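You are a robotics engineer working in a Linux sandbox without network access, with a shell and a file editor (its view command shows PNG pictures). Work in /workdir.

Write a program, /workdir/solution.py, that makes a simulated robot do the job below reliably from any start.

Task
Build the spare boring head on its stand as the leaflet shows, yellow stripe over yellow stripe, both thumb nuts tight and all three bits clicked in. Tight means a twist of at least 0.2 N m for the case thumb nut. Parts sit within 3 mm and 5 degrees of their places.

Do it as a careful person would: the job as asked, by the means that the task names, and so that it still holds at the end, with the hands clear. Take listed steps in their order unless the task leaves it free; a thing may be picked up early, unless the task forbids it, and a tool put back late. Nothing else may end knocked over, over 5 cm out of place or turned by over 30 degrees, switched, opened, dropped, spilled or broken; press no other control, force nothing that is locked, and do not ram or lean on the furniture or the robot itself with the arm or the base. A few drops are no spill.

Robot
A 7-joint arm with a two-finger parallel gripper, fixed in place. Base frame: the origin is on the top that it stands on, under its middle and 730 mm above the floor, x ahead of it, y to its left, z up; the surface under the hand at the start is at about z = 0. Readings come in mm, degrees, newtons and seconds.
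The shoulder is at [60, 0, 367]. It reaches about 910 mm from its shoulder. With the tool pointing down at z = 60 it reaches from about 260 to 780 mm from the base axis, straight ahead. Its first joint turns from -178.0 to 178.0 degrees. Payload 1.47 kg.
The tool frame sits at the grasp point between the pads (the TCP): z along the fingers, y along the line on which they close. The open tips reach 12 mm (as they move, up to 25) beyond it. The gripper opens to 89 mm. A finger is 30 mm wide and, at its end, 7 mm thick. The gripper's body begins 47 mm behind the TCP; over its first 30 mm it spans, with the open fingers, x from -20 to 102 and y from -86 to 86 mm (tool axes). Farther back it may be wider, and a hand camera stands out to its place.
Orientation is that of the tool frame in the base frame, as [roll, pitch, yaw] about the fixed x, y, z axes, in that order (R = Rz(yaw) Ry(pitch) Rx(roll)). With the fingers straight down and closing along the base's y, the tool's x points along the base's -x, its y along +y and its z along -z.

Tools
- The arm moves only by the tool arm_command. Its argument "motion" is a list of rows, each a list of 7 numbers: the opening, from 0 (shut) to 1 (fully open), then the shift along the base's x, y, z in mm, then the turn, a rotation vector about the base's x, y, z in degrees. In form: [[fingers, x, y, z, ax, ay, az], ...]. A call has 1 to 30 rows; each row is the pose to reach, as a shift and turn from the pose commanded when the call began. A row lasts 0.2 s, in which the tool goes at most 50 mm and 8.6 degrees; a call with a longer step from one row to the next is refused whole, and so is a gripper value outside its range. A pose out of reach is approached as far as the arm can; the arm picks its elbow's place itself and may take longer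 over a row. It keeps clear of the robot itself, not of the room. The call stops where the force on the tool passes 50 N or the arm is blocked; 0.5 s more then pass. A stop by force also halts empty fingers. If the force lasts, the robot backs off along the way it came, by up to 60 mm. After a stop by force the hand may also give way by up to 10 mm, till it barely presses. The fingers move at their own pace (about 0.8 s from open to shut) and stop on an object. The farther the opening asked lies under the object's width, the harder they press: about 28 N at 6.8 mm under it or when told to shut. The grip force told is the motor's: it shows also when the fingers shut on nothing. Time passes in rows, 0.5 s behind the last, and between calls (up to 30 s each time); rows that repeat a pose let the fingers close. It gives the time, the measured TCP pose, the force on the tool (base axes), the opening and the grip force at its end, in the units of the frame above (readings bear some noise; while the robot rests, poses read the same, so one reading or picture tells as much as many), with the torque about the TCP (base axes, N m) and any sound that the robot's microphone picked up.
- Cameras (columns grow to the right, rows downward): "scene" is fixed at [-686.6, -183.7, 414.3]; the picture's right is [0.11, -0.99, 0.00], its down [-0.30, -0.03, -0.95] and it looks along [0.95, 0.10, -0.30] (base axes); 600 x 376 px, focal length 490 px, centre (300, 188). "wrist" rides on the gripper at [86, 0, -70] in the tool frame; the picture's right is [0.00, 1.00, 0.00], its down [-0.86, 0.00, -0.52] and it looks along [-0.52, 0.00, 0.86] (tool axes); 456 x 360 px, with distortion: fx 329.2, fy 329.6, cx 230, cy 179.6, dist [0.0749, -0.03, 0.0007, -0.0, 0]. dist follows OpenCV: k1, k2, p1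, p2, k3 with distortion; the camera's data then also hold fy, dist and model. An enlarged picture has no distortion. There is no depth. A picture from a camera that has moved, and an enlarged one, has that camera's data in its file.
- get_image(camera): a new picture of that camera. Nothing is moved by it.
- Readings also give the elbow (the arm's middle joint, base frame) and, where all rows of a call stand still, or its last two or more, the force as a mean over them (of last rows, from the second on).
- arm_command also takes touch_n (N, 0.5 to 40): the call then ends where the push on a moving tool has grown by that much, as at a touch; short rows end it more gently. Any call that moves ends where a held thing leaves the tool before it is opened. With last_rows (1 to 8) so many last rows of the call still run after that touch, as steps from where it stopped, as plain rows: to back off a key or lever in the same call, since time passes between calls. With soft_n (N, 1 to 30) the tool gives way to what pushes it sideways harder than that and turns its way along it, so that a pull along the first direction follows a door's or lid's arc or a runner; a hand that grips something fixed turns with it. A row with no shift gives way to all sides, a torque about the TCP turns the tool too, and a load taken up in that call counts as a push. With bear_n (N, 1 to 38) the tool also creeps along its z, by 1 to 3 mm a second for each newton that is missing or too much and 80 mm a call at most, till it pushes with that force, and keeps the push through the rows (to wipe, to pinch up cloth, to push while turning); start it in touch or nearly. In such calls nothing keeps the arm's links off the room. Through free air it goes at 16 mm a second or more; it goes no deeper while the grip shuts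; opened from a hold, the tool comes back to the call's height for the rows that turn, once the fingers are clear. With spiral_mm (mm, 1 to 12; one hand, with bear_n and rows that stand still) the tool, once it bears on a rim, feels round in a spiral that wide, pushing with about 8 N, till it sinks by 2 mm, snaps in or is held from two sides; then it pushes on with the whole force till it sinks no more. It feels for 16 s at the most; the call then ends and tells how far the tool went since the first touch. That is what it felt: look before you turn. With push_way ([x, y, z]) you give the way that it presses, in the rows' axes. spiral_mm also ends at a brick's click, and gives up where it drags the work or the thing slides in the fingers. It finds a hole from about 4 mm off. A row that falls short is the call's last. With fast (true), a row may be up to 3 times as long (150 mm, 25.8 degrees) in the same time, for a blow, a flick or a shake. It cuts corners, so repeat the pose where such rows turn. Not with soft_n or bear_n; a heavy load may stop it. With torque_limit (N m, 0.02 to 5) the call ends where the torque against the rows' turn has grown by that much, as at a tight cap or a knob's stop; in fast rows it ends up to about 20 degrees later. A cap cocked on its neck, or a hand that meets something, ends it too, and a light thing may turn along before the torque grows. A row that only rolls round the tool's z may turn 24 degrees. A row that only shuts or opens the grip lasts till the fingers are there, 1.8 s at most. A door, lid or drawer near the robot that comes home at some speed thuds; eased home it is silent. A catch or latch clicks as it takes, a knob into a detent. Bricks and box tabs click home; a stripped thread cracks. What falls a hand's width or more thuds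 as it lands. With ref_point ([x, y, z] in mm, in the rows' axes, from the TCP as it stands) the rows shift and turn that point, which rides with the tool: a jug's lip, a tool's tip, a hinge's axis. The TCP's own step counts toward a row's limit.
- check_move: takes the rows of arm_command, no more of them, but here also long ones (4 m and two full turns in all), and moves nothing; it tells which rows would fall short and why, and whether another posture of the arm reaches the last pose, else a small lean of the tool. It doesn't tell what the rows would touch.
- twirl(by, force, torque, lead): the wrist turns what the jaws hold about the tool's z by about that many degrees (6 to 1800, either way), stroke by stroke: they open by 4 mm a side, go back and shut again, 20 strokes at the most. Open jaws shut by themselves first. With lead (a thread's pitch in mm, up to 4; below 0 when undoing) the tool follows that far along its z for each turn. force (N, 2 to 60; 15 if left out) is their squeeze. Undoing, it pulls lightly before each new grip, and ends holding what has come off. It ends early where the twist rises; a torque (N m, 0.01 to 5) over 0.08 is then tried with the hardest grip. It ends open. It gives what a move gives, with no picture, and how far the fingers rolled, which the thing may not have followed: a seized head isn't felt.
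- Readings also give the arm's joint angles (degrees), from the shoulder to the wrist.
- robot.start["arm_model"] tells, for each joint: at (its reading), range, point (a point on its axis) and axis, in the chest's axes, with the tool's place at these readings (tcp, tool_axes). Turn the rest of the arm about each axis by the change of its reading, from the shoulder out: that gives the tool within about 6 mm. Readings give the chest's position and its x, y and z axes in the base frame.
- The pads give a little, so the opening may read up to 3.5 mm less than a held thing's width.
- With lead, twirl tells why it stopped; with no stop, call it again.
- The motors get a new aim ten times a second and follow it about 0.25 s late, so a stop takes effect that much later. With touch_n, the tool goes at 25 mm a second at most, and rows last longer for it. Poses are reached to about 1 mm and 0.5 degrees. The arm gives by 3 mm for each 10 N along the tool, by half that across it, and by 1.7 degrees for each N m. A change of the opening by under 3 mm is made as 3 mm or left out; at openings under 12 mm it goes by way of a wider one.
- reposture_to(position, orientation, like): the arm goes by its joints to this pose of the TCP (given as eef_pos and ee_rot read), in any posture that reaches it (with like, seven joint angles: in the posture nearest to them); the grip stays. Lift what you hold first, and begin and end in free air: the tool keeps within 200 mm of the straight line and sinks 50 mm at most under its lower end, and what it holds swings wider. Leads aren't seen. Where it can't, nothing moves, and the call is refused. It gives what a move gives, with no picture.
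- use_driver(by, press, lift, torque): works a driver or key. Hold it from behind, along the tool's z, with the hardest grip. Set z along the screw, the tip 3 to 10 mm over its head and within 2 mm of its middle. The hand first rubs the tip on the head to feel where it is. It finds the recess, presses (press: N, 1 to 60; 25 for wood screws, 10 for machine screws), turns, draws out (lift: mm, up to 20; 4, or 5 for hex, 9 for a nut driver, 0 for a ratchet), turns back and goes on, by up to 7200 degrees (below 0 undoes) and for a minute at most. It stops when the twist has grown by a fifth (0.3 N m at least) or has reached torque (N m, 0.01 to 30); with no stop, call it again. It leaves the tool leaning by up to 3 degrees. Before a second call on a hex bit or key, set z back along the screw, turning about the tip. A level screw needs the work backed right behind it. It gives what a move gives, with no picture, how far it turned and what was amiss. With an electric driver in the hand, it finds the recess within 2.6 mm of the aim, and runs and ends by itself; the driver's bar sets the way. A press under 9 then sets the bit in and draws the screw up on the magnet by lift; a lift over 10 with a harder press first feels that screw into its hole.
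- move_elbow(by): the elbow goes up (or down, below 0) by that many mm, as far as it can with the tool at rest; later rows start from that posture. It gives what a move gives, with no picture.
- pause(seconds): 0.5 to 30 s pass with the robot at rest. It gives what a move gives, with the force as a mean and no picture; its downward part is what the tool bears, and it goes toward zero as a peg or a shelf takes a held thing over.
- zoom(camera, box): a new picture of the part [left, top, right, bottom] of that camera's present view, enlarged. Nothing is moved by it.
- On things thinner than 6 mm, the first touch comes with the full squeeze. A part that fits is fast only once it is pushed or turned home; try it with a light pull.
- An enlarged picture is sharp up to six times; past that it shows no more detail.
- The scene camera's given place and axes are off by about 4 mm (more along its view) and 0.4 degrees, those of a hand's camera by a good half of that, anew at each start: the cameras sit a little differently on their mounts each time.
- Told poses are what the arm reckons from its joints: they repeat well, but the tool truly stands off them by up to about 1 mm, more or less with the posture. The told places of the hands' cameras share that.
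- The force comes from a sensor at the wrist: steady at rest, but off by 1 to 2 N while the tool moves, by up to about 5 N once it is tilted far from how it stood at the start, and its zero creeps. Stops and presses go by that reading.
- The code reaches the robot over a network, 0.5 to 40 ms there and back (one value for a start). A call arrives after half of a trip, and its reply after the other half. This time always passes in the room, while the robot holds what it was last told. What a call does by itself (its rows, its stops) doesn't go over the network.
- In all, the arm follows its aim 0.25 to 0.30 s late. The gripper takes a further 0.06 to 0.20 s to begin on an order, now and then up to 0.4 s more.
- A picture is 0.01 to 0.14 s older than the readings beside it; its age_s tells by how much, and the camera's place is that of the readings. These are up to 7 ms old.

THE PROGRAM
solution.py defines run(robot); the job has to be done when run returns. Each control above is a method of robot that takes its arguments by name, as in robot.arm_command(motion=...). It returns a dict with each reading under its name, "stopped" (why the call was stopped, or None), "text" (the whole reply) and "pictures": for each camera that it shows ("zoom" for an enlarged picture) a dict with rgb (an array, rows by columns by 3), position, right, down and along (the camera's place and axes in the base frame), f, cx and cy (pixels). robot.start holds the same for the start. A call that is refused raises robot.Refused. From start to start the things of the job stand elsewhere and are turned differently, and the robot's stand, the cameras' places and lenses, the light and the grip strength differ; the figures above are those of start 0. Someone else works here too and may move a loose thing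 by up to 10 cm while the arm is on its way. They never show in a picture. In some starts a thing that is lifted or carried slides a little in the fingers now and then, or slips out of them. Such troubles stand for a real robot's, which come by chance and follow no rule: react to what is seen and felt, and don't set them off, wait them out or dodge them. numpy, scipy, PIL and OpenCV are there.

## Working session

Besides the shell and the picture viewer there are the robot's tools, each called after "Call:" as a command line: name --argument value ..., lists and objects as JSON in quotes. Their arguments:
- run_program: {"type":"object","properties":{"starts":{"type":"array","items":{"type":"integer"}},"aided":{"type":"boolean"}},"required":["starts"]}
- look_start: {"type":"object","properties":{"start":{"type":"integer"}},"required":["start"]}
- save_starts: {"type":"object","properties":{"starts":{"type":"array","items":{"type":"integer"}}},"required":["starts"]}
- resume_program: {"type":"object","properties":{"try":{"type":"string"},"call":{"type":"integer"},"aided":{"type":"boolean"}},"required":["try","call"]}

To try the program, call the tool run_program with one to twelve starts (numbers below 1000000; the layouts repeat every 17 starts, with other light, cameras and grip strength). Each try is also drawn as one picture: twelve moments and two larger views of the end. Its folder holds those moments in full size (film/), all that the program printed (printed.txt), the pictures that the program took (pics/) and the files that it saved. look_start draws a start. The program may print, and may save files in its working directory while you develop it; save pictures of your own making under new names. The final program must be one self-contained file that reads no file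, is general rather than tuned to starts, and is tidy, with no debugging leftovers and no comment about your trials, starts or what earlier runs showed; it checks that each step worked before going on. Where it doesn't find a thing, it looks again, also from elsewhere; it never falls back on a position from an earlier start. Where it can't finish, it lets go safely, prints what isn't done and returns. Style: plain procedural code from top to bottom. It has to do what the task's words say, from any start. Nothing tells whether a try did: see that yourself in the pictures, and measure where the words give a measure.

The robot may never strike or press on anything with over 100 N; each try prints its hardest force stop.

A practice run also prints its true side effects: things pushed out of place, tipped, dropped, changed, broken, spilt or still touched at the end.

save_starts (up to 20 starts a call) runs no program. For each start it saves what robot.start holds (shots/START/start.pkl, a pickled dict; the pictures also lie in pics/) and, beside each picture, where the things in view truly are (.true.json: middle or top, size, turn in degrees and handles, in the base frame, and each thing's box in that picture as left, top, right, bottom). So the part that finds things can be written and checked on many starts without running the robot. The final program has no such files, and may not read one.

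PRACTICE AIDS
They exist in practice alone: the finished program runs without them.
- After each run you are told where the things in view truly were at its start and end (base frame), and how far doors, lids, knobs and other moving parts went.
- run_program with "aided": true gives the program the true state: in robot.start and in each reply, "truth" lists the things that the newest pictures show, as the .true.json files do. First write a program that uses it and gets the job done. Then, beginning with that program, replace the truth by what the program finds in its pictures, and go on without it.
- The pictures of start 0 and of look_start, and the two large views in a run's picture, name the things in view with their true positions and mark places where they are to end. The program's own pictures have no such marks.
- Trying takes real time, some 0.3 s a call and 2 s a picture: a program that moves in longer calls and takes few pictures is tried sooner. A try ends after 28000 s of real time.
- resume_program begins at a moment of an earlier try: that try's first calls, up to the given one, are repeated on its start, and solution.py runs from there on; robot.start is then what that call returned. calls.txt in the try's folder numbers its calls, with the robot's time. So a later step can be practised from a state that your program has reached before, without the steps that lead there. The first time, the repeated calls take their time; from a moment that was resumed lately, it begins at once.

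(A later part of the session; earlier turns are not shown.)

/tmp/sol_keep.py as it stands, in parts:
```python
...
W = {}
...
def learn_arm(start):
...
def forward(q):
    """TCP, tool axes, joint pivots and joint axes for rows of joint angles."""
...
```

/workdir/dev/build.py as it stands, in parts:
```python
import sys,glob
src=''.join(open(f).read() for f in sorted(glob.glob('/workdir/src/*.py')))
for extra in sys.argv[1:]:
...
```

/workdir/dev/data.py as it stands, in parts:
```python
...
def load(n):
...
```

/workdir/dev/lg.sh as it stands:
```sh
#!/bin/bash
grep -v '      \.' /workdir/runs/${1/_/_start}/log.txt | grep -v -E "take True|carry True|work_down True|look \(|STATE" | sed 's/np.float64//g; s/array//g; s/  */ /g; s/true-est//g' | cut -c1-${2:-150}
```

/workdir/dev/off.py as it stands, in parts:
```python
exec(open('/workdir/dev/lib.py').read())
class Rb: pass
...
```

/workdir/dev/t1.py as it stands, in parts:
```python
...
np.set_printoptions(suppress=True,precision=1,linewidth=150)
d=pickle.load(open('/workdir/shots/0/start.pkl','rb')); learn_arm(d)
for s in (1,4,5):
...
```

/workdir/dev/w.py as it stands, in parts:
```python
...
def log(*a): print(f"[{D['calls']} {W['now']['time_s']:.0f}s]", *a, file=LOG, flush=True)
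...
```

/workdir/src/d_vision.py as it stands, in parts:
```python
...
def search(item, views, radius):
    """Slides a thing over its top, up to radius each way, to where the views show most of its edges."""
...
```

View /workdir/pics/m.png

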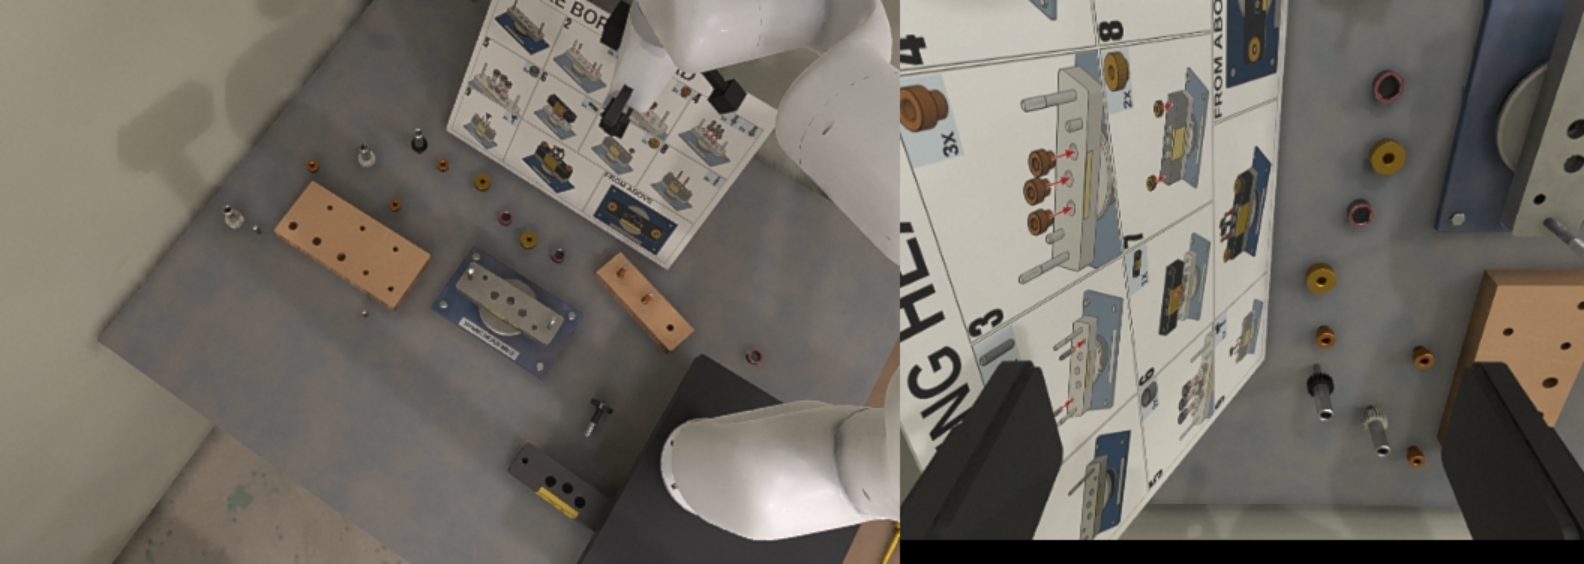

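```bash
cd /workdir && dev/lg.sh 051_207 130 | grep -v -E "hold True|inspect True|FILLED|height" | uniq -c -f2 | cut -c4-150
```

```text
   1 [85 51s] calibrate True
   1 [209 238s] BENCH [-0.4 0.4 0. -0.3 -0. -0. ] stand [ 241.9 -325. 0. ] -44.91 0.74 None 16 [('bea', (0.58)), ('dri', (0.58))]
   1 [209 238s] plan ('pin', ([ 296.5, -429.5, 14. ]), 0, ([ 0., 23., -4., 6.]), True, (4.8))
   1 [248 304s] press -0.05863986500214935
   1 [248 304s] plan ('pin', ([ 112.9, -329. , 13.9]), 0, ([ 0., 23., -4., 6.]), True, (5.3))
   1 [296 373s] press -0.05863986500214935
   1 [296 373s] plan ('bush', ([ 336.3, -528.1, 9. ]), 0, ([ 0. , 15.5, 0. , 4.5]), True, (4.4))
   1 [337 436s] press 0.1413601349978535
   1 [337 436s] plan ('bush', ([ 250.6, -463.9, 9. ]), 0, ([ 0. , 15.5, -4. , 4.5]), True, (5.7))
   1 [375 487s] press 0.1413601349978535
   1 [375 487s] plan ('bush', ([ 370.4, -376.7, 8.6]), 180, ([180. , 13.3, 6. , 3.5]), False, (22.0))
   1 [394 524s] plan ('bush', ([ 458.8, -186. , 9. ]), 180, ([-115. , 13.3, -12. , 2.8]), False, (21.3))
   1 [406 548s] REFUSED reposture_to it found no way there; nothing moved
   1 [415 561s] plan ('bush', ([ 458.8, -186. , 9.5]), 90, ([-40. , 13.3, -4. , 0.5]), False, (14.6))
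   1 [438 598s] plan ('bush', ([ 391.8, -232.3, 9. ]), 0, ([ 0. , 15.5, 0. , 4.5]), True, (4.4))
   1 [495 670s] press 0.2413601349978478
   1 [495 670s] plan ('drive spindle', ([ 412.5, -662.5, 33.9]), 0, ([10. , 50.5, 0. , 11.8]), True, (7.3))
   1 [537 728s] plan ('side spindle', ([ 586.2, -588.8, 29.3]), 0, ([-20. , 41.5, -6. , 3.5]), True, (9.3))
   1 [563 790s] plan ('side spindle', ([ 258.3, -535.5, 29.4]), 0, ([ 0., 48., 0., 10.]), True, (3.8))
   1 [582 820s] plan ('bearing', ([ -40.9, -230.1, 6. ]), 0, ([0. , 8. , 0. , 4.5]), True, (5.5))
   1 [611 865s] wobbled to 98.7
   1 [646 907s] press -0.9869075326117951
   1 [646 907s] plan ('bearing', ([ 10.3, -305.9, 5.9]), 0, ([0. , 8. , 0. , 4.5]), True, (5.0))
   1 [676 953s] wobbled to 98.8
   1 [712 996s] press -0.9869075326117951
   1 [712 996s] plan ('bearing', ([ 136.7, -383.9, 6. ]), 0, ([0. , 8. , 0. , 4.5]), True, (4.9))
   1 [776 1081s] wobbled to 76.5
   1 [782 1087s] plan ('case', ([207. , -52.8, 40. ]), 0, ([-20. , 31. , 0. , 11.8]), True, (8.0))
   1 [828 1155s] press 0.14564739239008873
   1 [828 1155s] plan ('nut', ([ 531.2, -636.8, 8.9]), 0, ([-25. , 11.5, 2. , 5.8]), False, (9.7))
   1 [846 1200s] plan ('nut', ([ 261.1, -652. , 8.9]), 0, ([ 0., 12., 0., 6.]), True, (3.2))
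   1 [936 1340s] screw_down True
   1 [937 1340s] plan ('nut', ([ 458.8, -186. , 9. ]), 0, ([ 0., 12., 0., 6.]), True, (3.4))
   1 [1029 1482s] screw_down True
   1 [1030 1482s] plan ('drill', ([ 44.8, -199.3, 34. ]), 0, ([ 0., 30., 0., 5.]), True, (4.4))
   3 [1033 1486s] REFUSED reposture_to it found no way there; nothing moved
   1 [1037 1489s] travel FAILED [ 44.8 -199.3 124.9]
   1 [1037 1489s] take False
   1 [1037 1489s] plan ('drill', ([ 84.9, -237.7, 33.8]), 0, ([ 0., 30., 0., 5.]), True, (4.3))
   1 [1061 1526s] click_in 0.0
   1 [1061 1526s] plan ('drill', ([ 44.8, -199.3, 34. ]), 0, ([ 0., 30., 0., 5.]), True, (4.4))
   3 [1063 1528s] REFUSED reposture_to it found no way there; nothing moved
   1 [1067 1531s] travel FAILED [ 44.8 -199.3 124.9]
   1 [1067 1531s] take False
   1 [1067 1531s] plan ('drill', ([ 44.8, -199.3, 34. ]), 0, ([ 0., 30., 0., 5.]), True, (4.4))
   3 [1069 1533s] REFUSED reposture_to it found no way there; nothing moved
   1 [1071 1533s] travel FAILED [ 44.8 -199.3 124.9]
   1 [1071 1533s] take False
   1 [1071 1533s] plan ('drill', ([ 44.8, -199.3, 34. ]), 0, ([ 0., 30., 0., 5.]), True, (4.5))
   3 [1073 1534s] REFUSED reposture_to it found no way there; nothing moved
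   1 [1075 1534s] travel FAILED [ 44.8 -199.3 124.9]
   1 [1075 1534s] take False
   1 [1075 1534s] plan ('drill', ([ 44.8, -199.3, 34. ]), 0, ([ 0., 30., 0., 5.]), True, (4.5))
   3 [1077 1536s] REFUSED reposture_to it found no way there; nothing moved
   1 [1079 1536s] travel FAILED [ 44.8 -199.3 124.9]
   1 [1079 1536s] take False
   1 [1079 1536s] plan ('drill', ([ 44.8, -199.3, 34. ]), 0, ([ 0., 30., 0., 5.]), True, (4.5))
   3 [1081 1538s] REFUSED reposture_to it found no way there; nothing moved
   1 [1083 1538s] travel FAILED [ 44.8 -199.3 124.9]
   1 [1083 1538s] take False
   1 [1083 1538s] plan ('drill', ([ 44.8, -199.3, 34. ]), 0, ([ 0., 30., 0., 5.]), True, (4.5))
   3 [1085 1539s] REFUSED reposture_to it found no way there; nothing moved
   1 [1087 1539s] travel FAILED [ 44.8 -199.3 124.9]
   1 [1087 1539s] take False
   1 [1087 1539s] plan ('drill', ([ 44.8, -199.3, 34. ]), 0, ([ 0., 30., 0., 5.]), True, (4.8))
   3 [1089 1541s] REFUSED reposture_to it found no way there; nothing moved
   1 [1091 1541s] travel FAILED [ 44.8 -199.3 124.9]
   1 [1091 1541s] take False
   1 [1091 1541s] plan ('drill', ([ 44.8, -199.3, 34. ]), 0, ([ 0., 30., 0., 5.]), True, (5.0))
   3 [1093 1543s] REFUSED reposture_to it found no way there; nothing moved
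   1 [1095 1543s] travel FAILED [ 44.8 -199.3 124.9]
   1 [1095 1543s] take False
   1 [1095 1543s] plan ('drill', ([ 44.8, -199.3, 34. ]), 0, ([ 0., 30., 0., 5.]), True, (5.0))
   3 [1097 1545s] REFUSED reposture_to it found no way there; nothing moved
   1 [1099 1545s] travel FAILED [ 44.8 -199.3 124.9]
   1 [1099 1545s] take False
   1 [1099 1545s] plan ('drill', ([ 44.8, -199.3, 34. ]), 0, ([ 0., 30., 0., 5.]), True, (5.1))
   3 [1101 1546s] REFUSED reposture_to it found no way there; nothing moved
   1 [1103 1546s] travel FAILED [ 44.8 -199.3 124.9]
   1 [1103 1546s] take False
   1 [1103 1546s] plan ('drill', ([ 44.8, -199.3, 34. ]), 0, ([ 0., 30., 0., 5.]), True, (5.1))
   3 [1105 1548s] REFUSED reposture_to it found no way there; nothing moved
   1 [1107 1548s] travel FAILED [ 44.8 -199.3 124.9]
   1 [1107 1548s] take False
   1 [1107 1548s] plan ('drill', ([ 44.8, -199.3, 34. ]), 0, ([ 0., 30., 0., 5.]), True, (5.5))
   3 [1109 1550s] REFUSED reposture_to it found no way there; nothing moved
   1 [1111 1550s] travel FAILED [ 44.8 -199.3 124.9]
   1 [1111 1550s] take False
   1 [1111 1550s] plan ('drill', ([ 44.8, -199.3, 34. ]), 0, ([ 0., 30., 0., 5.]), True, (5.9))
   3 [1114 1554s] REFUSED reposture_to it found no way there; nothing moved
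   1 [1117 1556s] travel FAILED [ 44.8 -199.3 124.9]
   1 [1117 1556s] take False
   1 [1117 1556s] plan ('drill', ([ 44.8, -199.3, 34. ]), 0, ([ 0., 30., 11., 5.]), True, (7.0))
   3 [1119 1559s] REFUSED reposture_to it found no way there; nothing moved
   1 [1122 1560s] travel FAILED [ 54.3 -204.8 124.9]
   1 [1122 1560s] take False
   1 [1122 1560s] plan ('drill', ([ 44.8, -199.3, 34. ]), 0, ([ 0., 30., -11., 5.]), True, (7.0))
   3 [1124 1562s] REFUSED reposture_to it found no way there; nothing moved
   1 [1126 1562s] travel FAILED [ 54.3 -204.8 124.9]
   1 [1126 1562s] take False
   1 [1126 1562s] plan ('drill', ([ 44.8, -199.3, 34. ]), 0, ([ 0., 30., 4., 5.]), True, (7.1))
   3 [1128 1564s] REFUSED reposture_to it found no way there; nothing moved
   1 [1130 1564s] travel FAILED [ 42. -202.1 124.9]
   1 [1130 1564s] take False
   1 [1130 1564s] plan ('drill', ([ 44.8, -199.3, 34. ]), 0, ([ 0., 30., -8., 5.]), True, (8.1))
   3 [1132 1567s] REFUSED reposture_to it found no way there; nothing moved
   1 [1134 1567s] travel FAILED [ 37.9 -203.3 124.9]
   1 [1134 1567s] take False
   1 [1134 1567s] plan ('drill', ([ 44.8, -199.3, 34. ]), 0, ([-15. , 22. , 2. , -2.5]), True, (10.6))
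   1 [1173 1625s] click_in 0.0
   1 [1173 1625s] plan ('cup bit', ([ 204.8, -165.1, 11.6]), 75, ([-60. , 49.5, -6. , 8.8]), True, (14.2))
   1 [1192 1668s] click_in 0.0
   1 [1193 1670s] END
```

```bash
cd /workdir && for r in 051_start207 051_start205 050_start205 050_start216 050_start218 051_start216 051_start219; do echo $r; grep -A1 -B1 REFUSED runs/$r/log.txt | grep "rep \[" | sed 's/F \[.*q \[/q [/; s/  */ /g' | head -14; python3 -c "
import json;print(json.load(open('runs/$r/pics/000_scene.json'))['position'])"; done
```

```text
051_start207
[646.0, -263.3, 1032.5]
051_start205
[306.9, 228.6, 1112.1]
050_start205
[306.9, 228.6, 1112.1]
050_start216
[172.1, -358.2, 493.9]
050_start218
[-1400.8, -370.3, 848.3]
051_start216
[172.1, -358.2, 493.9]
051_start219
[-586.3, -611.6, 457.6]
```

```bash
cd /workdir && grep -E " rep \[|REFUSED|FAILED" runs/051_start207/log.txt | sed 's/F \[.*q \[/q [/; s/  */ /g; s/reposture_to it found.*//' | awk -F'[][ ]' '$2>=1030 && $2<=1140' | head -70; echo; for r in 050_start216 050_start218 051_start216 051_start219; do echo $r; grep -E " rep \[|REFUSED|FAILED" runs/$r/log.txt | sed 's/F \[.*q \[/q [/; s/  */ /g; s/reposture_to it found.*//' | grep -A1 -B1 REFUSED | head -24; done
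```

```text
[1033 1486s] REFUSED 
[1035 1488s] REFUSED 
[1037 1489s] REFUSED 
[1037 1489s] travel FAILED [ 44.8 -199.3 124.9]
[1063 1528s] REFUSED 
[1065 1530s] REFUSED 
[1067 1531s] REFUSED 
[1067 1531s] travel FAILED [ 44.8 -199.3 124.9]
[1069 1533s] REFUSED 
[1070 1533s] REFUSED 
[1071 1533s] REFUSED 
[1071 1533s] travel FAILED [ 44.8 -199.3 124.9]
[1073 1534s] REFUSED 
[1074 1534s] REFUSED 
[1075 1534s] REFUSED 
[1075 1534s] travel FAILED [ 44.8 -199.3 124.9]
[1077 1536s] REFUSED 
[1078 1536s] REFUSED 
[1079 1536s] REFUSED 
[1079 1536s] travel FAILED [ 44.8 -199.3 124.9]
[1081 1538s] REFUSED 
[1082 1538s] REFUSED 
[1083 1538s] REFUSED 
[1083 1538s] travel FAILED [ 44.8 -199.3 124.9]
[1085 1539s] REFUSED 
[1086 1539s] REFUSED 
[1087 1539s] REFUSED 
[1087 1539s] travel FAILED [ 44.8 -199.3 124.9]
[1089 1541s] REFUSED 
[1090 1541s] REFUSED 
[1091 1541s] REFUSED 
[1091 1541s] travel FAILED [ 44.8 -199.3 124.9]
[1093 1543s] REFUSED 
[1094 1543s] REFUSED 
[1095 1543s] REFUSED 
[1095 1543s] travel FAILED [ 44.8 -199.3 124.9]
[1097 1545s] REFUSED 
[1098 1545s] REFUSED 
[1099 1545s] REFUSED 
[1099 1545s] travel FAILED [ 44.8 -199.3 124.9]
[1101 1546s] REFUSED 
[1102 1546s] REFUSED 
[1103 1546s] REFUSED 
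[1103 1546s] travel FAILED [ 44.8 -199.3 124.9]
[1105 1548s] REFUSED 
[1106 1548s] REFUSED 
[1107 1548s] REFUSED 
[1107 1548s] travel FAILED [ 44.8 -199.3 124.9]
[1109 1550s] REFUSED 
[1110 1550s] REFUSED 
[1111 1550s] REFUSED 
[1111 1550s] travel FAILED [ 44.8 -199.3 124.9]
[1114 1554s] REFUSED 
[1116 1556s] REFUSED 
[1117 1556s] REFUSED 
[1117 1556s] travel FAILED [ 44.8 -199.3 124.9]
[1119 1559s] REFUSED 
[1120 1559s] REFUSED 
[1122 1560s] REFUSED 
[1122 1560s] travel FAILED [ 54.3 -204.8 124.9]
[1124 1562s] REFUSED 
[1125 1562s] REFUSED 
[1126 1562s] REFUSED 
[1126 1562s] travel FAILED [ 54.3 -204.8 124.9]
[1128 1564s] REFUSED 
[1129 1564s] REFUSED 
[1130 1564s] REFUSED 
[1130 1564s] travel FAILED [ 42. -202.1 124.9]
[1132 1567s] REFUSED 
[1133 1567s] REFUSED 

050_start216
[86 45s] travel FAILED [-268.4 88. 325. ]
[211 269s] REFUSED 
[213 271s] REFUSED 
[215 273s] REFUSED 
[215 273s] travel FAILED [335.3 0. 82.9]
[321 495s] REFUSED 
[497 695s] travel FAILED [381. 13.9 77.8]
[499 696s] REFUSED 
[527 752s] REFUSED 
[707 950s] travel FAILED [381.1 13.9 77.8]
[709 952s] REFUSED 
[737 1005s] REFUSED 
[739 1010s] travel FAILED [222.7 349.3 120. ]
[832 1150s] REFUSED 
[1027 1546s] REFUSED 
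[1569 2229s] travel FAILED [364.4 1. 79.8]
050_start218
[90 60s] REFUSED 
[92 61s] REFUSED 
[94 62s] REFUSED 
[94 62s] travel FAILED [ 180.2 -181.7 165. ]
[296 326s] REFUSED 
[298 328s] REFUSED 
[300 329s] REFUSED 
[948 1316s] REFUSED 
[950 1318s] REFUSED 
[952 1319s] REFUSED 
051_start216
[86 46s] travel FAILED [-268.4 88. 325. ]
[216 291s] REFUSED 
[217 291s] REFUSED 
[219 292s] REFUSED 
[219 292s] travel FAILED [335.3 0. 82.9]
[353 508s] travel FAILED [375.6 -0. 78.4]
[407 646s] REFUSED 
[1364 2063s] REFUSED 
051_start219
[90 62s] REFUSED 
[92 63s] REFUSED 
[94 64s] REFUSED 
[94 64s] travel FAILED [ 147.2 -216.9 165. ]
[1091 1509s] REFUSED 
[1093 1511s] REFUSED 
[1095 1512s] REFUSED 
```

```bash
cd /workdir && f(){ grep -E "rep +\[|REFUSED|FAILED" runs/$1/log.txt | sed 's/F \[.*q \[/q [/; s/  */ /g; s/reposture_to it found.*//'; }; f 051_start207 | awk -F'[][ ]' '$2>=1028 && $2<=1140' | grep -v -E "REFUSED|FAILED"; echo; for r in 050_start218 051_start216 051_start219; do echo $r; f $r | grep -A1 -B1 REFUSED | head -24; done; grep -n -i "reposture" runs/051_start207/calls.txt | sed -n 200,203p | cut -c1-400
```

```text
[1032 1484s] . rep [407.0, -236.3, 450.5] q [-32 -12 -2 109 0 82 -69] dq 2
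[1034 1486s] . rep [344.2, -171.9, 334.3] q [-85 -39 37 143 38 74 -54] dq 5
[1036 1488s] . rep [248.1, -210.2, 215.9] q [-112 -50 57 160 56 68 -47] dq 4
[1039 1491s] . rep [455.0, -143.1, 449.9] q [-21 -11 1 108 0 83 20] dq 1
[1040 1494s] . rep [116.2, -350.6, 351.9] q [-21 -39 -42 138 -40 76 19] dq 1
[1041 1495s] . rep [84.7, -237.5, 124.5] q [-20 -64 -85 168 -80 66 19] dq 4
[1049 1508s] . rep [124.6, -365.3, 339.2] q [-20 -36 -44 138 -41 71 20] dq 2
[1050 1510s] . rep [460.8, -126.2, 450.3] q [-17 -11 -1 108 0 83 21] dq 1
[1051 1512s] . rep [260.8, -340.1, 190.0] q [-57 -1 -3 143 0 38 0] dq 3
[1064 1528s] . rep [223.4, -249.5, 228.8] q [-97 -34 36 160 38 52 -9] dq 4
[1066 1530s] . rep [160.3, -229.2, 182.0] q [-118 -48 56 169 56 58 -13] dq 4
[1113 1552s] . rep [160.9, -229.9, 354.7] q [-114 -57 29 150 31 86 -2] dq 5
[1115 1554s] . rep [154.7, -233.8, 225.9] q [-128 -61 54 163 54 75 80] dq 3
[1121 1559s] . rep [139.4, -230.3, 196.2] q [-129 -59 59 167 58 70 79] dq 4
[1136 1575s] . rep [41.2, -222.2, 121.4] q [-92 -8 -4 166 0 38 2] dq 2

050_start218
[89 57s] . rep [206.0, -243.5, 339.6] q [-112 -52 36 148 36 82 87] dq 3
[90 60s] REFUSED 
[91 60s] . rep [229.3, -200.0, 245.0] q [-110 -60 52 160 51 77 89] dq 2
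[92 61s] REFUSED 
[93 61s] . rep [212.9, -186.5, 200.8] q [-112 -68 62 166 60 77 88] dq 1
[94 62s] REFUSED 
[94 62s] travel FAILED [ 180.2 -181.7 165. ]
--
[295 323s] . rep [131.3, -322.5, 449.9] q [-76 -28 -1 124 -1 85 73] dq 2
[296 326s] REFUSED 
[297 326s] . rep [125.9, -295.3, 315.6] q [-75 -33 -2 149 -1 64 74] dq 2
[298 328s] REFUSED 
[299 328s] . rep [119.7, -265.5, 250.1] q [-75 -35 -2 161 -2 54 74] dq 1
[300 329s] REFUSED 
[301 329s] . rep [451.1, -153.4, 450.5] q [-22 -11 1 109 0 83 118] dq 1
--
[947 1315s] . rep [18.0, -338.8, 179.1] q [-68 23 -7 123 -31 81 156] dq 2
[948 1316s] REFUSED 
[949 1316s] . rep [105.1, -245.5, 214.1] q [-69 -8 -6 145 -5 71 106] dq 3
[950 1318s] REFUSED 
[951 1318s] . rep [146.4, -212.6, 226.0] q [-72 -24 -4 156 8 67 81] dq 1
[952 1319s] REFUSED 
[953 1319s] . rep [378.8, -88.3, 449.0] q [-16 -28 0 124 0 85 109] dq 1
051_start216
[215 289s] . rep [384.6, 1.7, 58.6] q [ 1 33 -1 170 -1 -52 1] dq 1
[216 291s] REFUSED 
[217 291s] REFUSED 
[218 291s] . rep [372.6, 1.1, 60.1] q [ 1 38 -1 172 -1 -62 1] dq 0
[219 292s] REFUSED 
[219 292s] travel FAILED [335.3 0. 82.9]
--
[398 632s] . rep [35.9, 457.9, 67.1] q [ 74 33 0 133 100 51 -164] dq 2
[407 646s] REFUSED 
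[408 646s] . rep [109.3, 523.8, 151.7] q [ 65 32 2 115 68 60 -60] dq 1
--
[1356 2048s] . rep [376.1, 374.6, 59.1] q [ 68 70 -2 64 -33 99 153] dq 2
[1364 2063s] REFUSED 
[1365 2063s] . rep [329.1, 368.4, 155.2] q [ 65 34 -1 100 -21 78 66] dq 1
051_start219
[89 61s] . rep [158.4, -317.0, 368.1] q [-123 -40 34 139 33 77 89] dq 4
[90 62s] REFUSED 
[91 62s] . rep [208.6, -256.5, 263.2] q [-122 -53 52 154 49 73 90] dq 3
[92 63s] REFUSED 
[93 63s] . rep [192.3, -232.4, 209.7] q [-124 -60 62 162 58 73 89] dq 2
[94 64s] REFUSED 
[94 64s] travel FAILED [ 147.2 -216.9 165. ]
--
[1081 1496s] . rep [141.5, -227.1, 200.8] q [-89 -3 -6 148 28 74 22] dq 6
[1091 1509s] REFUSED 
[1092 1509s] . rep [120.7, -242.5, 233.3] q [-82 -20 -6 152 13 68 39] dq 1
[1093 1511s] REFUSED 
[1094 1511s] . rep [119.7, -244.0, 256.3] q [-80 -31 -2 156 7 65 48] dq 1
[1095 1512s] REFUSED 
[1096 1512s] . rep [467.0, -102.9, 449.4] q [-15 -11 1 109 0 82 102] dq 1
```

```bash
cd /workdir && sed -n 196,204p src/b_models.py; cat dev/off.py | head -40; cat > dev/t24.py <<'E'
import re,glob,sys,pickle
sys.path.insert(0,'/workdir/dev')
import numpy as np
src=''.join(open(f).read() for f in sorted(glob.glob('/workdir/src/*.py')));exec(src)
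learn_arm(pickle.load(open('/workdir/shots/0/start.pkl','rb')))
ok=[];bad=[]
for f in glob.glob('/workdir/runs/*/log.txt'):
    last=None
    for l in open(f):
        m=re.search(r'rep .* q \[(.*?)\]',l)
        if m: last=np.array(m.group(1).split(),float); ok.append(last)
        elif 'travel FAILED' in l and last is not None and prev_ref: bad.append(last)
        prev_ref='REFUSED' in l
ok=np.array(ok);bad=np.unique(np.array(bad),axis=0)
print(len(ok),len(bad)); print(W['limits'])
np.set_printoptions(suppress=True,precision=0,linewidth=200)
t,_,pv,_=forward(bad)
for q,a,p in zip(bad,t,pv): print(q,'tcp',a,'elbow',p[3],'wrist',p[5])
to,_,po,_=forward(ok)
import matplotlib; matplotlib.use('Agg'); import matplotlib.pyplot as plt
fig,ax=plt.subplots(1,3,figsize=(18,6))
ax[0].scatter(po[:,3,0],po[:,3,1],c=po[:,3,2],s=6);ax[0].scatter(pv[:,3,0],pv[:,3,1],c='r',marker='x');ax[0].set_title('elbow')
ax[1].scatter(po[:,5,0],po[:,5,1],c=po[:,5,2],s=6);ax[1].scatter(pv[:,5,0],pv[:,5,1],c='r',marker='x');ax[1].set_title('wrist')
ax[2].scatter(ok[:,0],ok[:,1],c=ok[:,3],s=6);ax[2].scatter(bad[:,0],bad[:,1],c='r',marker='x');ax[2].set_title('q1 q2')
for a in ax: a.grid()
plt.tight_layout();plt.savefig('/workdir/pics/m.png',dpi=80)
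E
python3 dev/t24.py
```

```text
BENCH_TOP = box([0, 0, -500], np.eye(3), [3000, 3000, 500])
ROBOT_PLATE = box([5, 35, 85], np.eye(3), [136, 176, 16])
ROBOT_COLUMN = rod([60, 0, 265], np.eye(3), 70, 165)
ROBOT_BODY = [ROBOT_PLATE, rod([0, 0, 35], np.eye(3), 115, 35), ROBOT_COLUMN,
              rod([-95, 165, 300], np.eye(3), 45, 200), rod([-95, 165, 900], np.eye(3), 22, 400)]


def gap_to(solid, points):
exec(open('/workdir/dev/lib.py').read())
class Rb: pass
def state(run, call):
    n=int(run.split('start')[1])%17
    r=Rb(); r.start=pickle.load(open(f'/workdir/shots/{n}/start.pkl','rb')); begin(r)
    w,d=pickle.load(open(f'/workdir/runs/{run}/state_{call}.pkl','rb')); W.update(w); W['now']=dict(W['now']); return d
def setq(q,width=None):
    p,rot,_,_=forward(np.array(q,float)); W['now'].update({'joint angles':list(q),'eef_pos':p[0].tolist(),'ee_rot':Rotation.from_matrix(rot[0]).as_euler('xyz',degrees=True).tolist()}); W['aim']=p[0],rot[0]
    if width: W['now']['grip_width']=width
def pics_of(run, first=0, last=10**9):
    """all zoom pictures of a run: (number, view)"""
    out=[]
    for f in sorted(glob.glob(f'/workdir/runs/{run}/pics/*_zoom.png'), key=lambda f:int(f.split('/')[-1].split('_')[0])):
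        k=int(f.split('/')[-1].split('_')[0])
        if first<=k<=last: out.append((k,f))
    return out
def crops(run, spot, radius=45, size=300, most=12, first=0, last=10**9):
    found=[]
    for k,f in pics_of(run, first, last):
        d=json.load(open(f[:-4]+'.json')); l=np.array([d['right'],d['down'],d['along']])@(np.array(spot)-d['position'])
        if l[2]<50: continue
        u=l[:2]/l[2]*d['f']+[d['cx'],d['cy']]
        if 30<u[0]<426 and 30<u[1]<330: found.append((l[2]/d['f'],k,f,u))
    ims=[]
    for s,k,f,u in sorted(found)[:most]:
        im=cv2.imread(f)[...,::-1]; z=size/(2*radius/s)
        M=np.array([[z,0,size/2-z*u[0]],[0,z,size/2-z*u[1]]]); c=cv2.warpAffine(im,M,(size,size),flags=cv2.INTER_CUBIC)
        cv2.putText(c,f'{k} {s:.2f}',(4,14),0,.5,(0,255,0),1); ims.append(c)
    return ims
def views_of(run, first=0, last=10**9, width=88.8):
    """(number, view, wide?) for all looks of a run"""
    P=pics_of(run,first,last); out=[]; i=0
    while i<len(P):
        ds=[json.load(open(f[:-4]+'.json')) for k,f in P[i:i+4]]
        if len(ds)==4 and all(np.allclose(d['position'],ds[0]['position'],atol=1) and abs(d['f']-ds[0]['f'])<60 for d in ds):
            out.append((P[i][0],join_tiles([dict(d,rgb=cv2.imread(f)[...,::-1].copy()) for d,(k,f) in zip(ds,P[i:i+4])],width),True)); i+=4
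        else: out.append((P[i][0],loadpic(P[i][1],width),False)); i+=1
    return out
6208 38
[[-175.  175.]
 [-116.  118.]
 [-175.  175.]
 [  -3.  181.]
 [-175.  175.]
 [ -95.  178.]
 [-175.  175.]]
[-129.  -59.   59.  167.   58.   70.   79.] tcp [ 138. -230.  195.] elbow [244. 156. 541.] wrist [ 150. -168.  445.]
[-128.  -61.   54.  163.   54.   75.   80.] tcp [ 154. -238.  228.] elbow [242. 164. 536.] wrist [ 158. -172.  478.]
[-124.  -60.   62.  162.   58.   73.   89.] tcp [ 189. -228.  206.] elbow [233. 174. 535.] wrist [ 195. -166.  457.]
[-124.  -59.   53.  158.   50.   76.   89.] tcp [ 184. -242.  250.] elbow [226. 171. 545.] wrist [ 186. -175.  499.]
[-122.  -53.   51.  154.   49.   73.   90.] tcp [ 209. -260.  268.] elbow [208. 160. 570.] wrist [ 193. -187.  515.]
[-118.  -48.   56.  169.   56.   58.  -13.] tcp [ 160. -224.  179.] elbow [191. 154. 585.] wrist [ 158. -158.  428.]
[-112.  -68.   62.  166.   60.   77.   88.] tcp [ 209. -190.  202.] elbow [201. 226. 499.] wrist [ 211. -122.  451.]
[-112.  -50.   57.  160.   56.   68.  -47.] tcp [ 247. -212.  216.] elbow [178. 174. 577.] wrist [ 216. -157.  466.]
[-104.  -42.   61.  168.   58.   50.  -14.] tcp [ 225. -200.  165.] elbow [147. 161. 602.] wrist [ 208. -129.  412.]
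[-99. -48.   5. 160.   9.  53. -26.] tcp [  51. -303.  326.] elbow [ 93. 180. 602.] wrist [  55. -165.  545.]
[-94. -38.  55. 161.  57.  62. -13.] tcp [ 305. -140.  195.] elbow [114. 153. 616.] wrist [ 246. -124.  446.]
[-92. -59.  50. 161.  48.  75.  91.] tcp [ 270. -148.  245.] elbow [108. 232. 547.] wrist [239. -90. 495.]
[-92. -47.  -4. 157.  15.  67. -47.] tcp [  91. -264.  327.] elbow [ 63. 178. 605.] wrist [  36. -169.  560.]
[-92. -39.  -2. 156.  -2.  46.  16.] tcp [  35. -341.  327.] elbow [ 63. 143. 628.] wrist [  44. -196.  541.]
[-92. -38.  54. 166.  51.  49. -23.] tcp [ 262. -180.  179.] elbow [108. 154. 617.] wrist [ 226. -116.  427.]
[-91. -39.  -3. 156.  -2.  46.  17.] tcp [  37. -341.  327.] elbow [ 60. 144. 628.] wrist [  43. -196.  541.]
[-87. -53.  44. 156.  43.  76. -48.] tcp [ 294. -139.  274.] elbow [ 85. 213. 573.] wrist [248. -95. 525.]
[-86. -63.  54. 159.  52.  79.  87.] tcp [ 303. -105.  247.] elbow [ 85. 249. 527.] wrist [264. -51. 497.]
[-85. -59.  53. 159.  50.  76.  89.] tcp [ 302. -110.  245.] elbow [ 81. 238. 545.] wrist [264. -58. 495.]
[-84. -61.  52. 159.  51.  77.  88.] tcp [ 308. -106.  252.] elbow [ 76. 244. 537.] wrist [262. -52. 501.]
[-84. -60.  52. 160.  50.  76.  89.] tcp [ 299. -109.  245.] elbow [ 76. 241. 541.] wrist [258. -56. 495.]
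[-84. -53.  53. 162.  52.  70. -50.] tcp [ 298. -112.  222.] elbow [ 79. 218. 568.] wrist [254. -71. 473.]
[-83. -52.  60. 167.  59.  65. -45.] tcp [ 284. -100.  181.] elbow [ 79. 219. 568.] wrist [246. -59. 433.]
[-82. -58.  51. 160.  49.  75.  91.] tcp [ 301. -104.  245.] elbow [ 68. 234. 550.] wrist [258. -56. 495.]
[-78. -32.  46. 162.  43.  47. -21.] tcp [ 311. -155.  199.] elbow [ 71. 129. 635.] wrist [ 253. -104.  445.]
[ -77.  -35.   30.  134.  -41.   81. -115.] tcp [ 160. -324.  489.] elbow [ 56. 133. 633.] wrist [ 274. -142.  633.]
[-74. -34.  -1. 151.   0.  52.   0.] tcp [ 150. -330.  325.] elbow [ 26. 115. 639.] wrist [ 116. -213.  553.]
[-73. -37.  -1. 145.  -9.  79.  68.] tcp [  99. -261.  348.] elbow [ 20. 128. 632.] wrist [ 118. -208.  600.]
[-59. -20.  -3. 126.  12.  72.  14.] tcp [ 280. -319.  401.] elbow [ 31.  42. 660.] wrist [ 197. -267.  640.]
[ -42.    0.   34.  142.  160.  -28. -129.] tcp [ 349. -104.  188.] elbow [112.  -7. 660.] wrist [381. -45. 438.]
[-31.   8.  33. 152. 126. -18. -82.] tcp [341. -94. 124.] elbow [147. -19. 651.] wrist [343.   9. 361.]
[-15.  35.  -1. 161. -12. -51. -33.] tcp [448. -61.  68.] elbow [264. -56. 577.] wrist [244. -54. 226.]
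[  1.  31.  -1. 172.  -1. -51.   1.] tcp [376.   2.  63.] elbow [256.   2. 591.] wrist [193.  -1. 245.]
[  1.  38.  -1. 172.  -1. -62.   1.] tcp [373.   2.  61.] elbow [282.   3. 565.] wrist [178.  -1. 230.]
[  2.  34.  -1. 174.   0. -59.   1.] tcp [367.   3.  69.] elbow [267.   6. 580.] wrist [175.   1. 242.]
[  3.  34.  -3. 174.  -1. -59.   2.] tcp [367.  -2.  69.] elbow [267.   8. 580.] wrist [175.  -3. 242.]
[ 19.  38.   1. 172.   0. -62. -17.] tcp [353. 109.  61.] elbow [269.  73. 565.] wrist [170.  41. 230.]
[ 46.  -4. -57. 144. -74.  -5. -44.] tcp [553.   5. 274.] elbow [ 97. -25. 661.] wrist [367. -64. 440.]Traceback (most recent call last):
  File "/workdir/dev/t24.py", line 20, in <module>
    import matplotlib; matplotlib.use('Agg'); import matplotlib.pyplot as plt
    ^^^^^^^^^^^^^^^^^
ModuleNotFoundError: No module named 'matplotlib'
```

```bash
cd /workdir && python3 - <<'E'
s=open('dev/t24.py').read()
s=s[:s.index('import matplotlib')].replace("for q,a,p in zip(bad,t,pv): print(q,'tcp',a,'elbow',p[3],'wrist',p[5])","")
s+='''
im=np.full((700,1400,3),255,np.uint8)
for k,(A,B) in enumerate(((po[:,3],pv[:,3]),(np.c_[ok[:,0]*2,ok[:,1]*3,ok[:,3]*3],np.c_[bad[:,0]*2,bad[:,1]*3,bad[:,3]*3]))):
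    for g in range(-300,301,100):
        cv2.line(im,(k*700+350+g,0),(k*700+350+g,700),(220,220,220));cv2.line(im,(k*700,350+g),(k*700+700,350+g),(220,220,220))
    for a in A: cv2.circle(im,(int(k*700+350+a[0]),int(350-a[1])),2,(int(np.clip((a[2]-400),0,255)),100,0),-1)
    for a in B: cv2.drawMarker(im,(int(k*700+350+a[0]),int(350-a[1])),(0,0,255),1,10)
cv2.imwrite('/workdir/pics/m.png',im)
'''
open('dev/t24.py','w').write(s)
E
python3 dev/t24.py | head -1
```

```text
6208 38
```

View /workdir/pics/m.png

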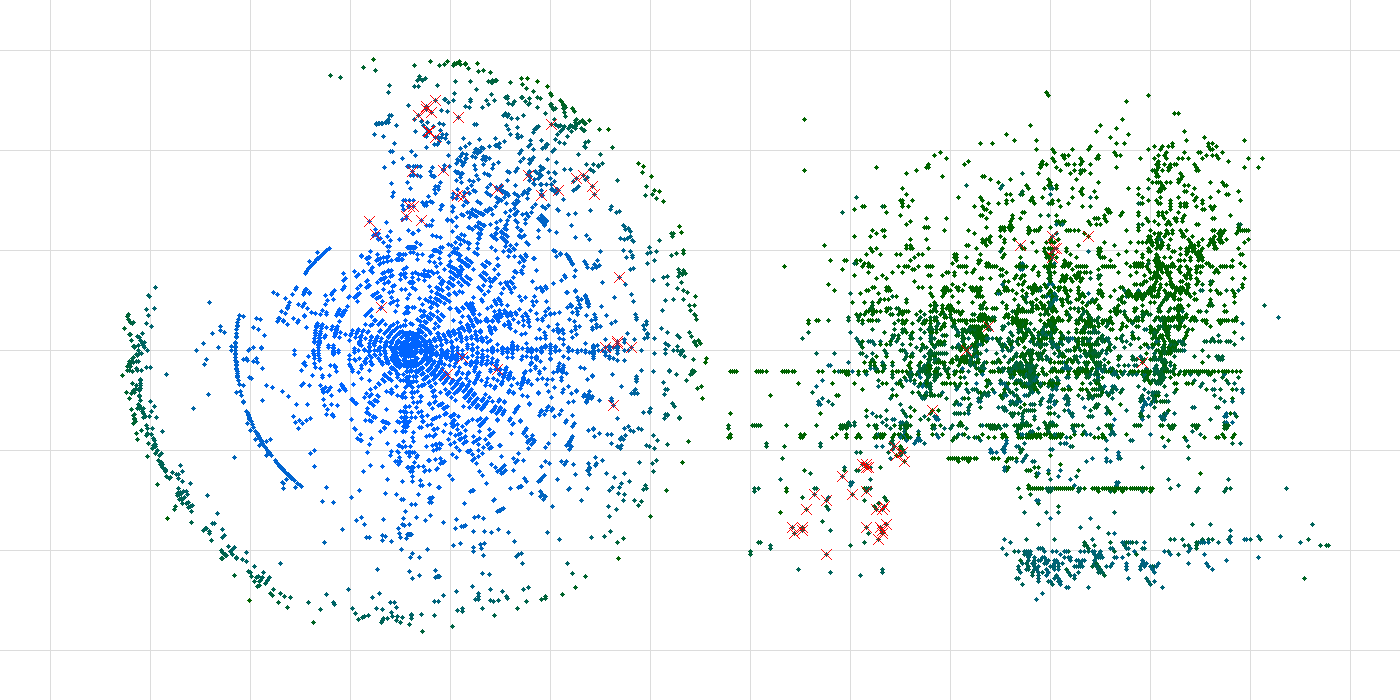

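```bash
cd /workdir && cat src/j_hand.py
```

```text
# ---------------------------------------------------------------- taking, carrying and setting down

def loose(kind):
    return [item for item in W["things"] if item["kind"] == kind and "seat" not in item]


def solids_near(item):
    return [solid for solid in obstacles(item)[:-1] if gap_to(solid, middle(item)) < 110]


def look_for(kind, spot=None):
    """Looks for one more thing of a kind: at a spot, then round it, then all over the bench."""
    known = len(loose(kind))
    if missing(kind) < 1:
        return False
    if spot is not None and kind in SHAPES:
        inspect(spot)
    for centre, radius in [(spot, 150.0)] * (spot is not None) + [(COLUMN, 880.0)] * 2:
        if len(loose(kind)) > known:
            break
        views = survey(bench_cells(centre, radius), 3.0)
        if views:
            find_slabs(views, centre, radius)
            take_stock(views, bench_cells(centre, radius), 1 if radius < 200 else 6)
    return len(loose(kind)) > known


def look_again(item):
    """A loose thing as the hand sees it from where it hovers, or None if it is no longer there."""
    known = dict(item, behind=[solid for solid in solids_near(item) if solid["half"].max() > 6 and not item.get("sunk")])
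    if item["kind"] == "case":
        seen = settle(known, [wide_view()])
        return seen if seen["match"] > 0.55 else None
    views = [close_view(middle(item), SHAPES[item["kind"]]["length"] / 2 + 22.0)]
    guesses = [known, search(known, views, 3.0 if item.get("sunk") else 12.0)]
    if 180.0 in SHAPES[item["kind"]]["rests"] and not item.get("sunk"):
        guesses.append(search(flipped(known), views, 12.0))
    fits = [refit(guess, views, 3) for guess in guesses]
    scores = [guess["match"] * likeness(guess, views) * (np.linalg.norm(middle(guess) - middle(item)) < 5 or has_room(guess, item))
              - 0.04 * (guess["rot"][:, 2] @ item["rot"][:, 2] < 0) for guess in fits]
    return fits[np.argmax(scores)] if max(scores) > 0.45 * SHAPES[item["kind"]].get("whole", 1.0) else None


def holding():
    """Whether the fingers stand at the width of what they took. The case may also be caught across its edges."""
    return -3.7 < W["now"]["grip_width"] - W["held width"] < (7.0 if W["held width"] == HOLDS["case"][0] else 2.3)


def in_hand():
    """The held thing in the base frame."""
    p, rot = measured_pose()
    return thing(W["held"]["kind"], p + rot @ W["held"]["pos"], rot @ W["held"]["rot"])


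def note_hold(item):
    """Notes how a thing lies in the tool's frame, squared up between the pads."""
    p, rot = measured_pose()
    held = thing(item["kind"], (item["pos"] - p) @ rot, rot.T @ item["rot"])
    centre = middle(held)
    across = held["rot"][:, 1] * np.sign(held["rot"][1, 1]) if item["kind"] == "case" else unit(
        np.cross(held["rot"][:, 2], np.cross([0.0, 1.0, 0.0], held["rot"][:, 2])))
    square = turn_onto(across, [0.0, 1.0, 0.0]) if abs(held["rot"][1, 2]) < 0.7 else np.eye(3)
    W["held"] = thing(item["kind"], centre * [1, 0, 1] + square @ (held["pos"] - centre), square @ held["rot"])


def back_off(distance):
    return shift(-distance * W["aim"][1][:, 2], pace=18.0)


def let_go(opening):
    set_fingers(opening)
    W["held"] = None
    back_off(45.0)


def close_on(item, grip, spin):
    """Comes down round a thing from where the hand hovers and shuts the fingers, for a thin one that lies flat as low
    as they go. Tells whether they hold it."""
    p, rot = (part[0] for part in tool_poses(item, grip, [spin]))
    way, opening = rot[:, 2], W["now"]["grip_width"]
    if move(p - way * ((p - measured_pose()[0]) @ way), rot, pace=5.0, touch_n=8.0):
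        tare()
        if move(p - 3.0 * way, pace=5.0, touch_n=6.0):
            move(p, pace=1.0, touch_n=3.0, rest=2)
    if (p - measured_pose()[0]) @ way < 2.5:
        if item["kind"] in ("pin", "drill") and abs(item["rot"][2, 2]) < 0.1:
            shift(-2.2 * UP, pace=0.5, touch_n=2.5, rest=2)
        set_fingers(0.0)
        W["held width"] = width_of(item["kind"], grip)
        if holding():
            note_hold(item)
            return True
    else:
        W["balked"].append(joints())
    let_go(opening)
    return False


def lift_out(straight_up):
    """Lifts the held thing, straight up or back along the fingers. Where the robot's plate overhangs it, it is drawn
    out from under that first. Tells whether it came free."""
    p, rot = W["aim"]
    if not straight_up:
        return shift(4.0 * UP - HOVER * rot[:, 2], pace=4.0, touch_n=14.0) or tool_height() > p[2] + 10.0
    steps = np.array([length * heading(angle) for length in range(0, 121, 15) for angle in range(0, 360, 15)])
    rots, balls = np.tile(rot, (len(steps), 1, 1)), np.vstack([hand_balls(W["now"]["grip_width"], True), held_balls()])
    clear = np.all([tool_gap(p + steps + height * UP, rots, held_balls(), [ROBOT_PLATE]) > 3 for height in (40, 60, 80)], axis=0)
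    room = np.min([tool_gap(p + share * steps + 22.0 * UP, rots, balls, obstacles()[:-1], 8.0) for share in (0.5, 1.0)], axis=0)
    step = steps[0 if clear[0] else np.argmax(1000 * clear + 10 * room - np.linalg.norm(steps, axis=1))]
    if not shift(22.0 * UP, pace=3.5, rest=0, touch_n=22.0) and tool_height() < p[2] + 10.0:
        return False
    if clear[0] or shift(step, pace=10.0, touch_n=8.0):
        shift(28.0 * UP, pace=14.0)
    return True


def take(plan):
    """Takes a loose thing and lifts it. Where it is not as expected, it is looked for and nothing is taken."""
    item, grip = plan["item"], plan["grip"]
    p, rot = (part[0] for part in tool_poses(item, grip, [plan["take"]]))
    set_fingers(plan["opening"])
    if not travel(p - HOVER * rot[:, 2], rot, p):
        item["troubles"] = item.get("troubles", 0) + 1
        return False
    seen, spot = look_again(item), middle(item)
    if seen:
        change = max(np.linalg.norm(middle(seen) - spot), 0.6 * np.linalg.norm(turn_of(seen["rot"] @ item["rot"].T)))
        item.update(pos=seen["pos"], rot=seen["rot"], looks=item.get("looks", 0) + 1)
        if change > 2.5 + item["looks"]:
            return False
    forget(item)
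    if seen and close_on(item, grip, plan["take"]):
        if not lift_out(plan["lifts"]):
            relax()
            let_go(plan["opening"])
        elif holding():
            return True
        W["held"] = None
    W["tried in vain"].append(spot)
    look_for(item["kind"], spot)
    return False


def shove(plan):
    """Shoves a part along with the shut fingers, and looks where it has got to."""
    item, (p, rot) = plan["item"], plan["pose"]
    set_fingers(0.0)
    if not travel(p - HOVER * rot[:, 2], rot, p):
        return
    tare()
    if move(p, pace=4.0, touch_n=3.0) or (p - measured_pose()[0]) @ rot[:, 2] < 2.5:
        shift(plan["way"] + 0.7 * UP, pace=4.0, touch_n=7.0)
    spot = middle(item) + (measured_pose()[0] - p) * [1, 1, 0]
    back_off(HOVER)
    forget(item)
    look_for(item["kind"], spot)


def check_hold():
    """Looks at how the held thing lies between the pads now, since it may have slid. Tells whether it was made out."""
    part, rot = in_hand(), measured_pose()[1]
    length = SHAPES[part["kind"]]["length"] if part["kind"] in SHAPES else 150.0
    views = [close_view(middle(part), length / 2 + 14.0)]
    basis = np.column_stack([unit(np.cross(rot[:, 1], UP)), rot[:, 1], UP])
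    slack = (0.3, 0.1, 1.5, 0.1, 1.0, 0.0) if part["kind"] in SHAPES else (1.5, 0.5, 1.5, 0.5, 1.0, 0.5)
    seen = fit(part, views, slack, 1.2, basis)
    if seen["match"] < 0.62:
        tips = [turn(angle * rot[:, 1]) for angle in (0, 4, -4, 8, -8, 13, -13, 19, -19)]
        pinch = measured_pose()[0] + fingertip(W["held width"]) * rot[:, 2] - 3.0 * rot[:, 2]
        slid = sorted((dict(part, pos=pinch + tip @ (part["pos"] - pinch) - drop * UP, rot=tip @ part["rot"])
                       for tip in tips for drop in np.arange(-2.0, 12.0, 0.8)), key=lambda guess: -match(guess, views))
        other = max((fit(guess, views, slack, 1.2, basis) for guess in slid[:4]), key=lambda guess: guess["match"])
        seen = other if other["match"] > seen["match"] + 0.08 else seen
    moved = np.linalg.norm(middle(seen) - middle(part)) > 1.2 or angle_between(seen["rot"][:, 2], part["rot"][:, 2]) > 2.0
    if seen["match"] > 0.45 and moved:
        note_hold(seen)
    return seen["match"] > 0.3


def pose_for(goal, rot, height):
    """The pose near these tool axes at which the held thing stands a height above a goal."""
    held = W["held"]
    if held["kind"] == "case":
        rot = goal["rot"] @ held["rot"].T
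    else:
        rot = turn_onto(rot @ held["rot"][:, 2], goal["rot"][:, 2]) @ rot
    return goal["pos"] + height * UP - rot @ held["pos"], rot


def height_above(goal):
    return in_hand()["pos"][2] - goal["pos"][2]


def carry(plan):
    """Brings the held thing to just above its goal. Tells whether it is there."""
    goal, spin = plan["goal"], plan["put"]
    if goal["kind"] == "case" and W["now"]["grip_width"] > W["held width"] + 0.7:
        return False
    for _ in range(3):
        rot = tool_poses(goal, plan["grip"], [spin])[1][0]
        if travel(*pose_for(goal, rot, goal["travel"] + 30.0), pose_for(goal, rot, 0.0)[0]):
            break
        cost, spin = rate_placing(goal, plan["grip"], obstacles())
        if np.isinf(cost) or not holding():
            return False
    else:
        return False
    if not (holding() and check_hold()):
        return False
    move(*pose_for(goal, rot, goal["travel"] + 22.0))
    tare()
    move(*pose_for(goal, rot, goal["travel"] + 3.0), pace=4.0, touch_n=5.0)
    return holding()


def set_down(plan):
    """Lowers the held thing onto the bench and leaves it there."""
    goal = plan["goal"]
    shift(-(height_above(goal) + 1.5) * UP, pace=0.8, touch_n=2.0, rest=2)
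    shift(0.3 * max(felt()[2] - 1.0 - 5.0 * (goal["kind"] == "case"), 0.0) * UP)
    let_go(W["held width"] + 8.0)
    item = thing(goal["kind"], goal["pos"], goal["rot"])
    if goal["kind"] in SHAPES:
        axis = goal["rot"][:, 2]
        item = resting(goal["kind"], angle_between(axis, UP), bearing_of(axis), middle(goal) * [1, 1, 0])
    W["things"].append(dict(item, sure=True))


def put_aside(plan):
    """Gets rid of the held thing. If it is still in the fingers, it is set on a free part of the bench the way it
    lay before, or else back where it came from. Tells where it is."""
    if holding():
        shift(40.0 * UP, pace=10.0)
        origin = middle(plan["item"])
        p, rot = (part[0] for part in tool_poses(plan["item"], plan["grip"], [plan["take"]]))
        for spot, yaw in [(spot, yaw) for yaw in (0, 90, -90, 180) for spot in free_spots(None)] + [(origin, 0)]:
            spin = about_z(bearing_of(spot - COLUMN) - bearing_of(origin - COLUMN) + yaw)
            low = np.r_[spot[:2], origin[2]] + spin @ (p - origin)
            if not holding() or travel(low + 50.0 * UP, spin @ rot, low):
                break
        for _ in range(8):
            if not (holding() and shift(-55.0 * UP, pace=2.0, touch_n=2.0)):
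                break
    spot = np.r_[middle(in_hand())[:2], 12.0]
    if holding():
        let_go(W["held width"] + 8.0)
    W["held"] = None
    return spot
```

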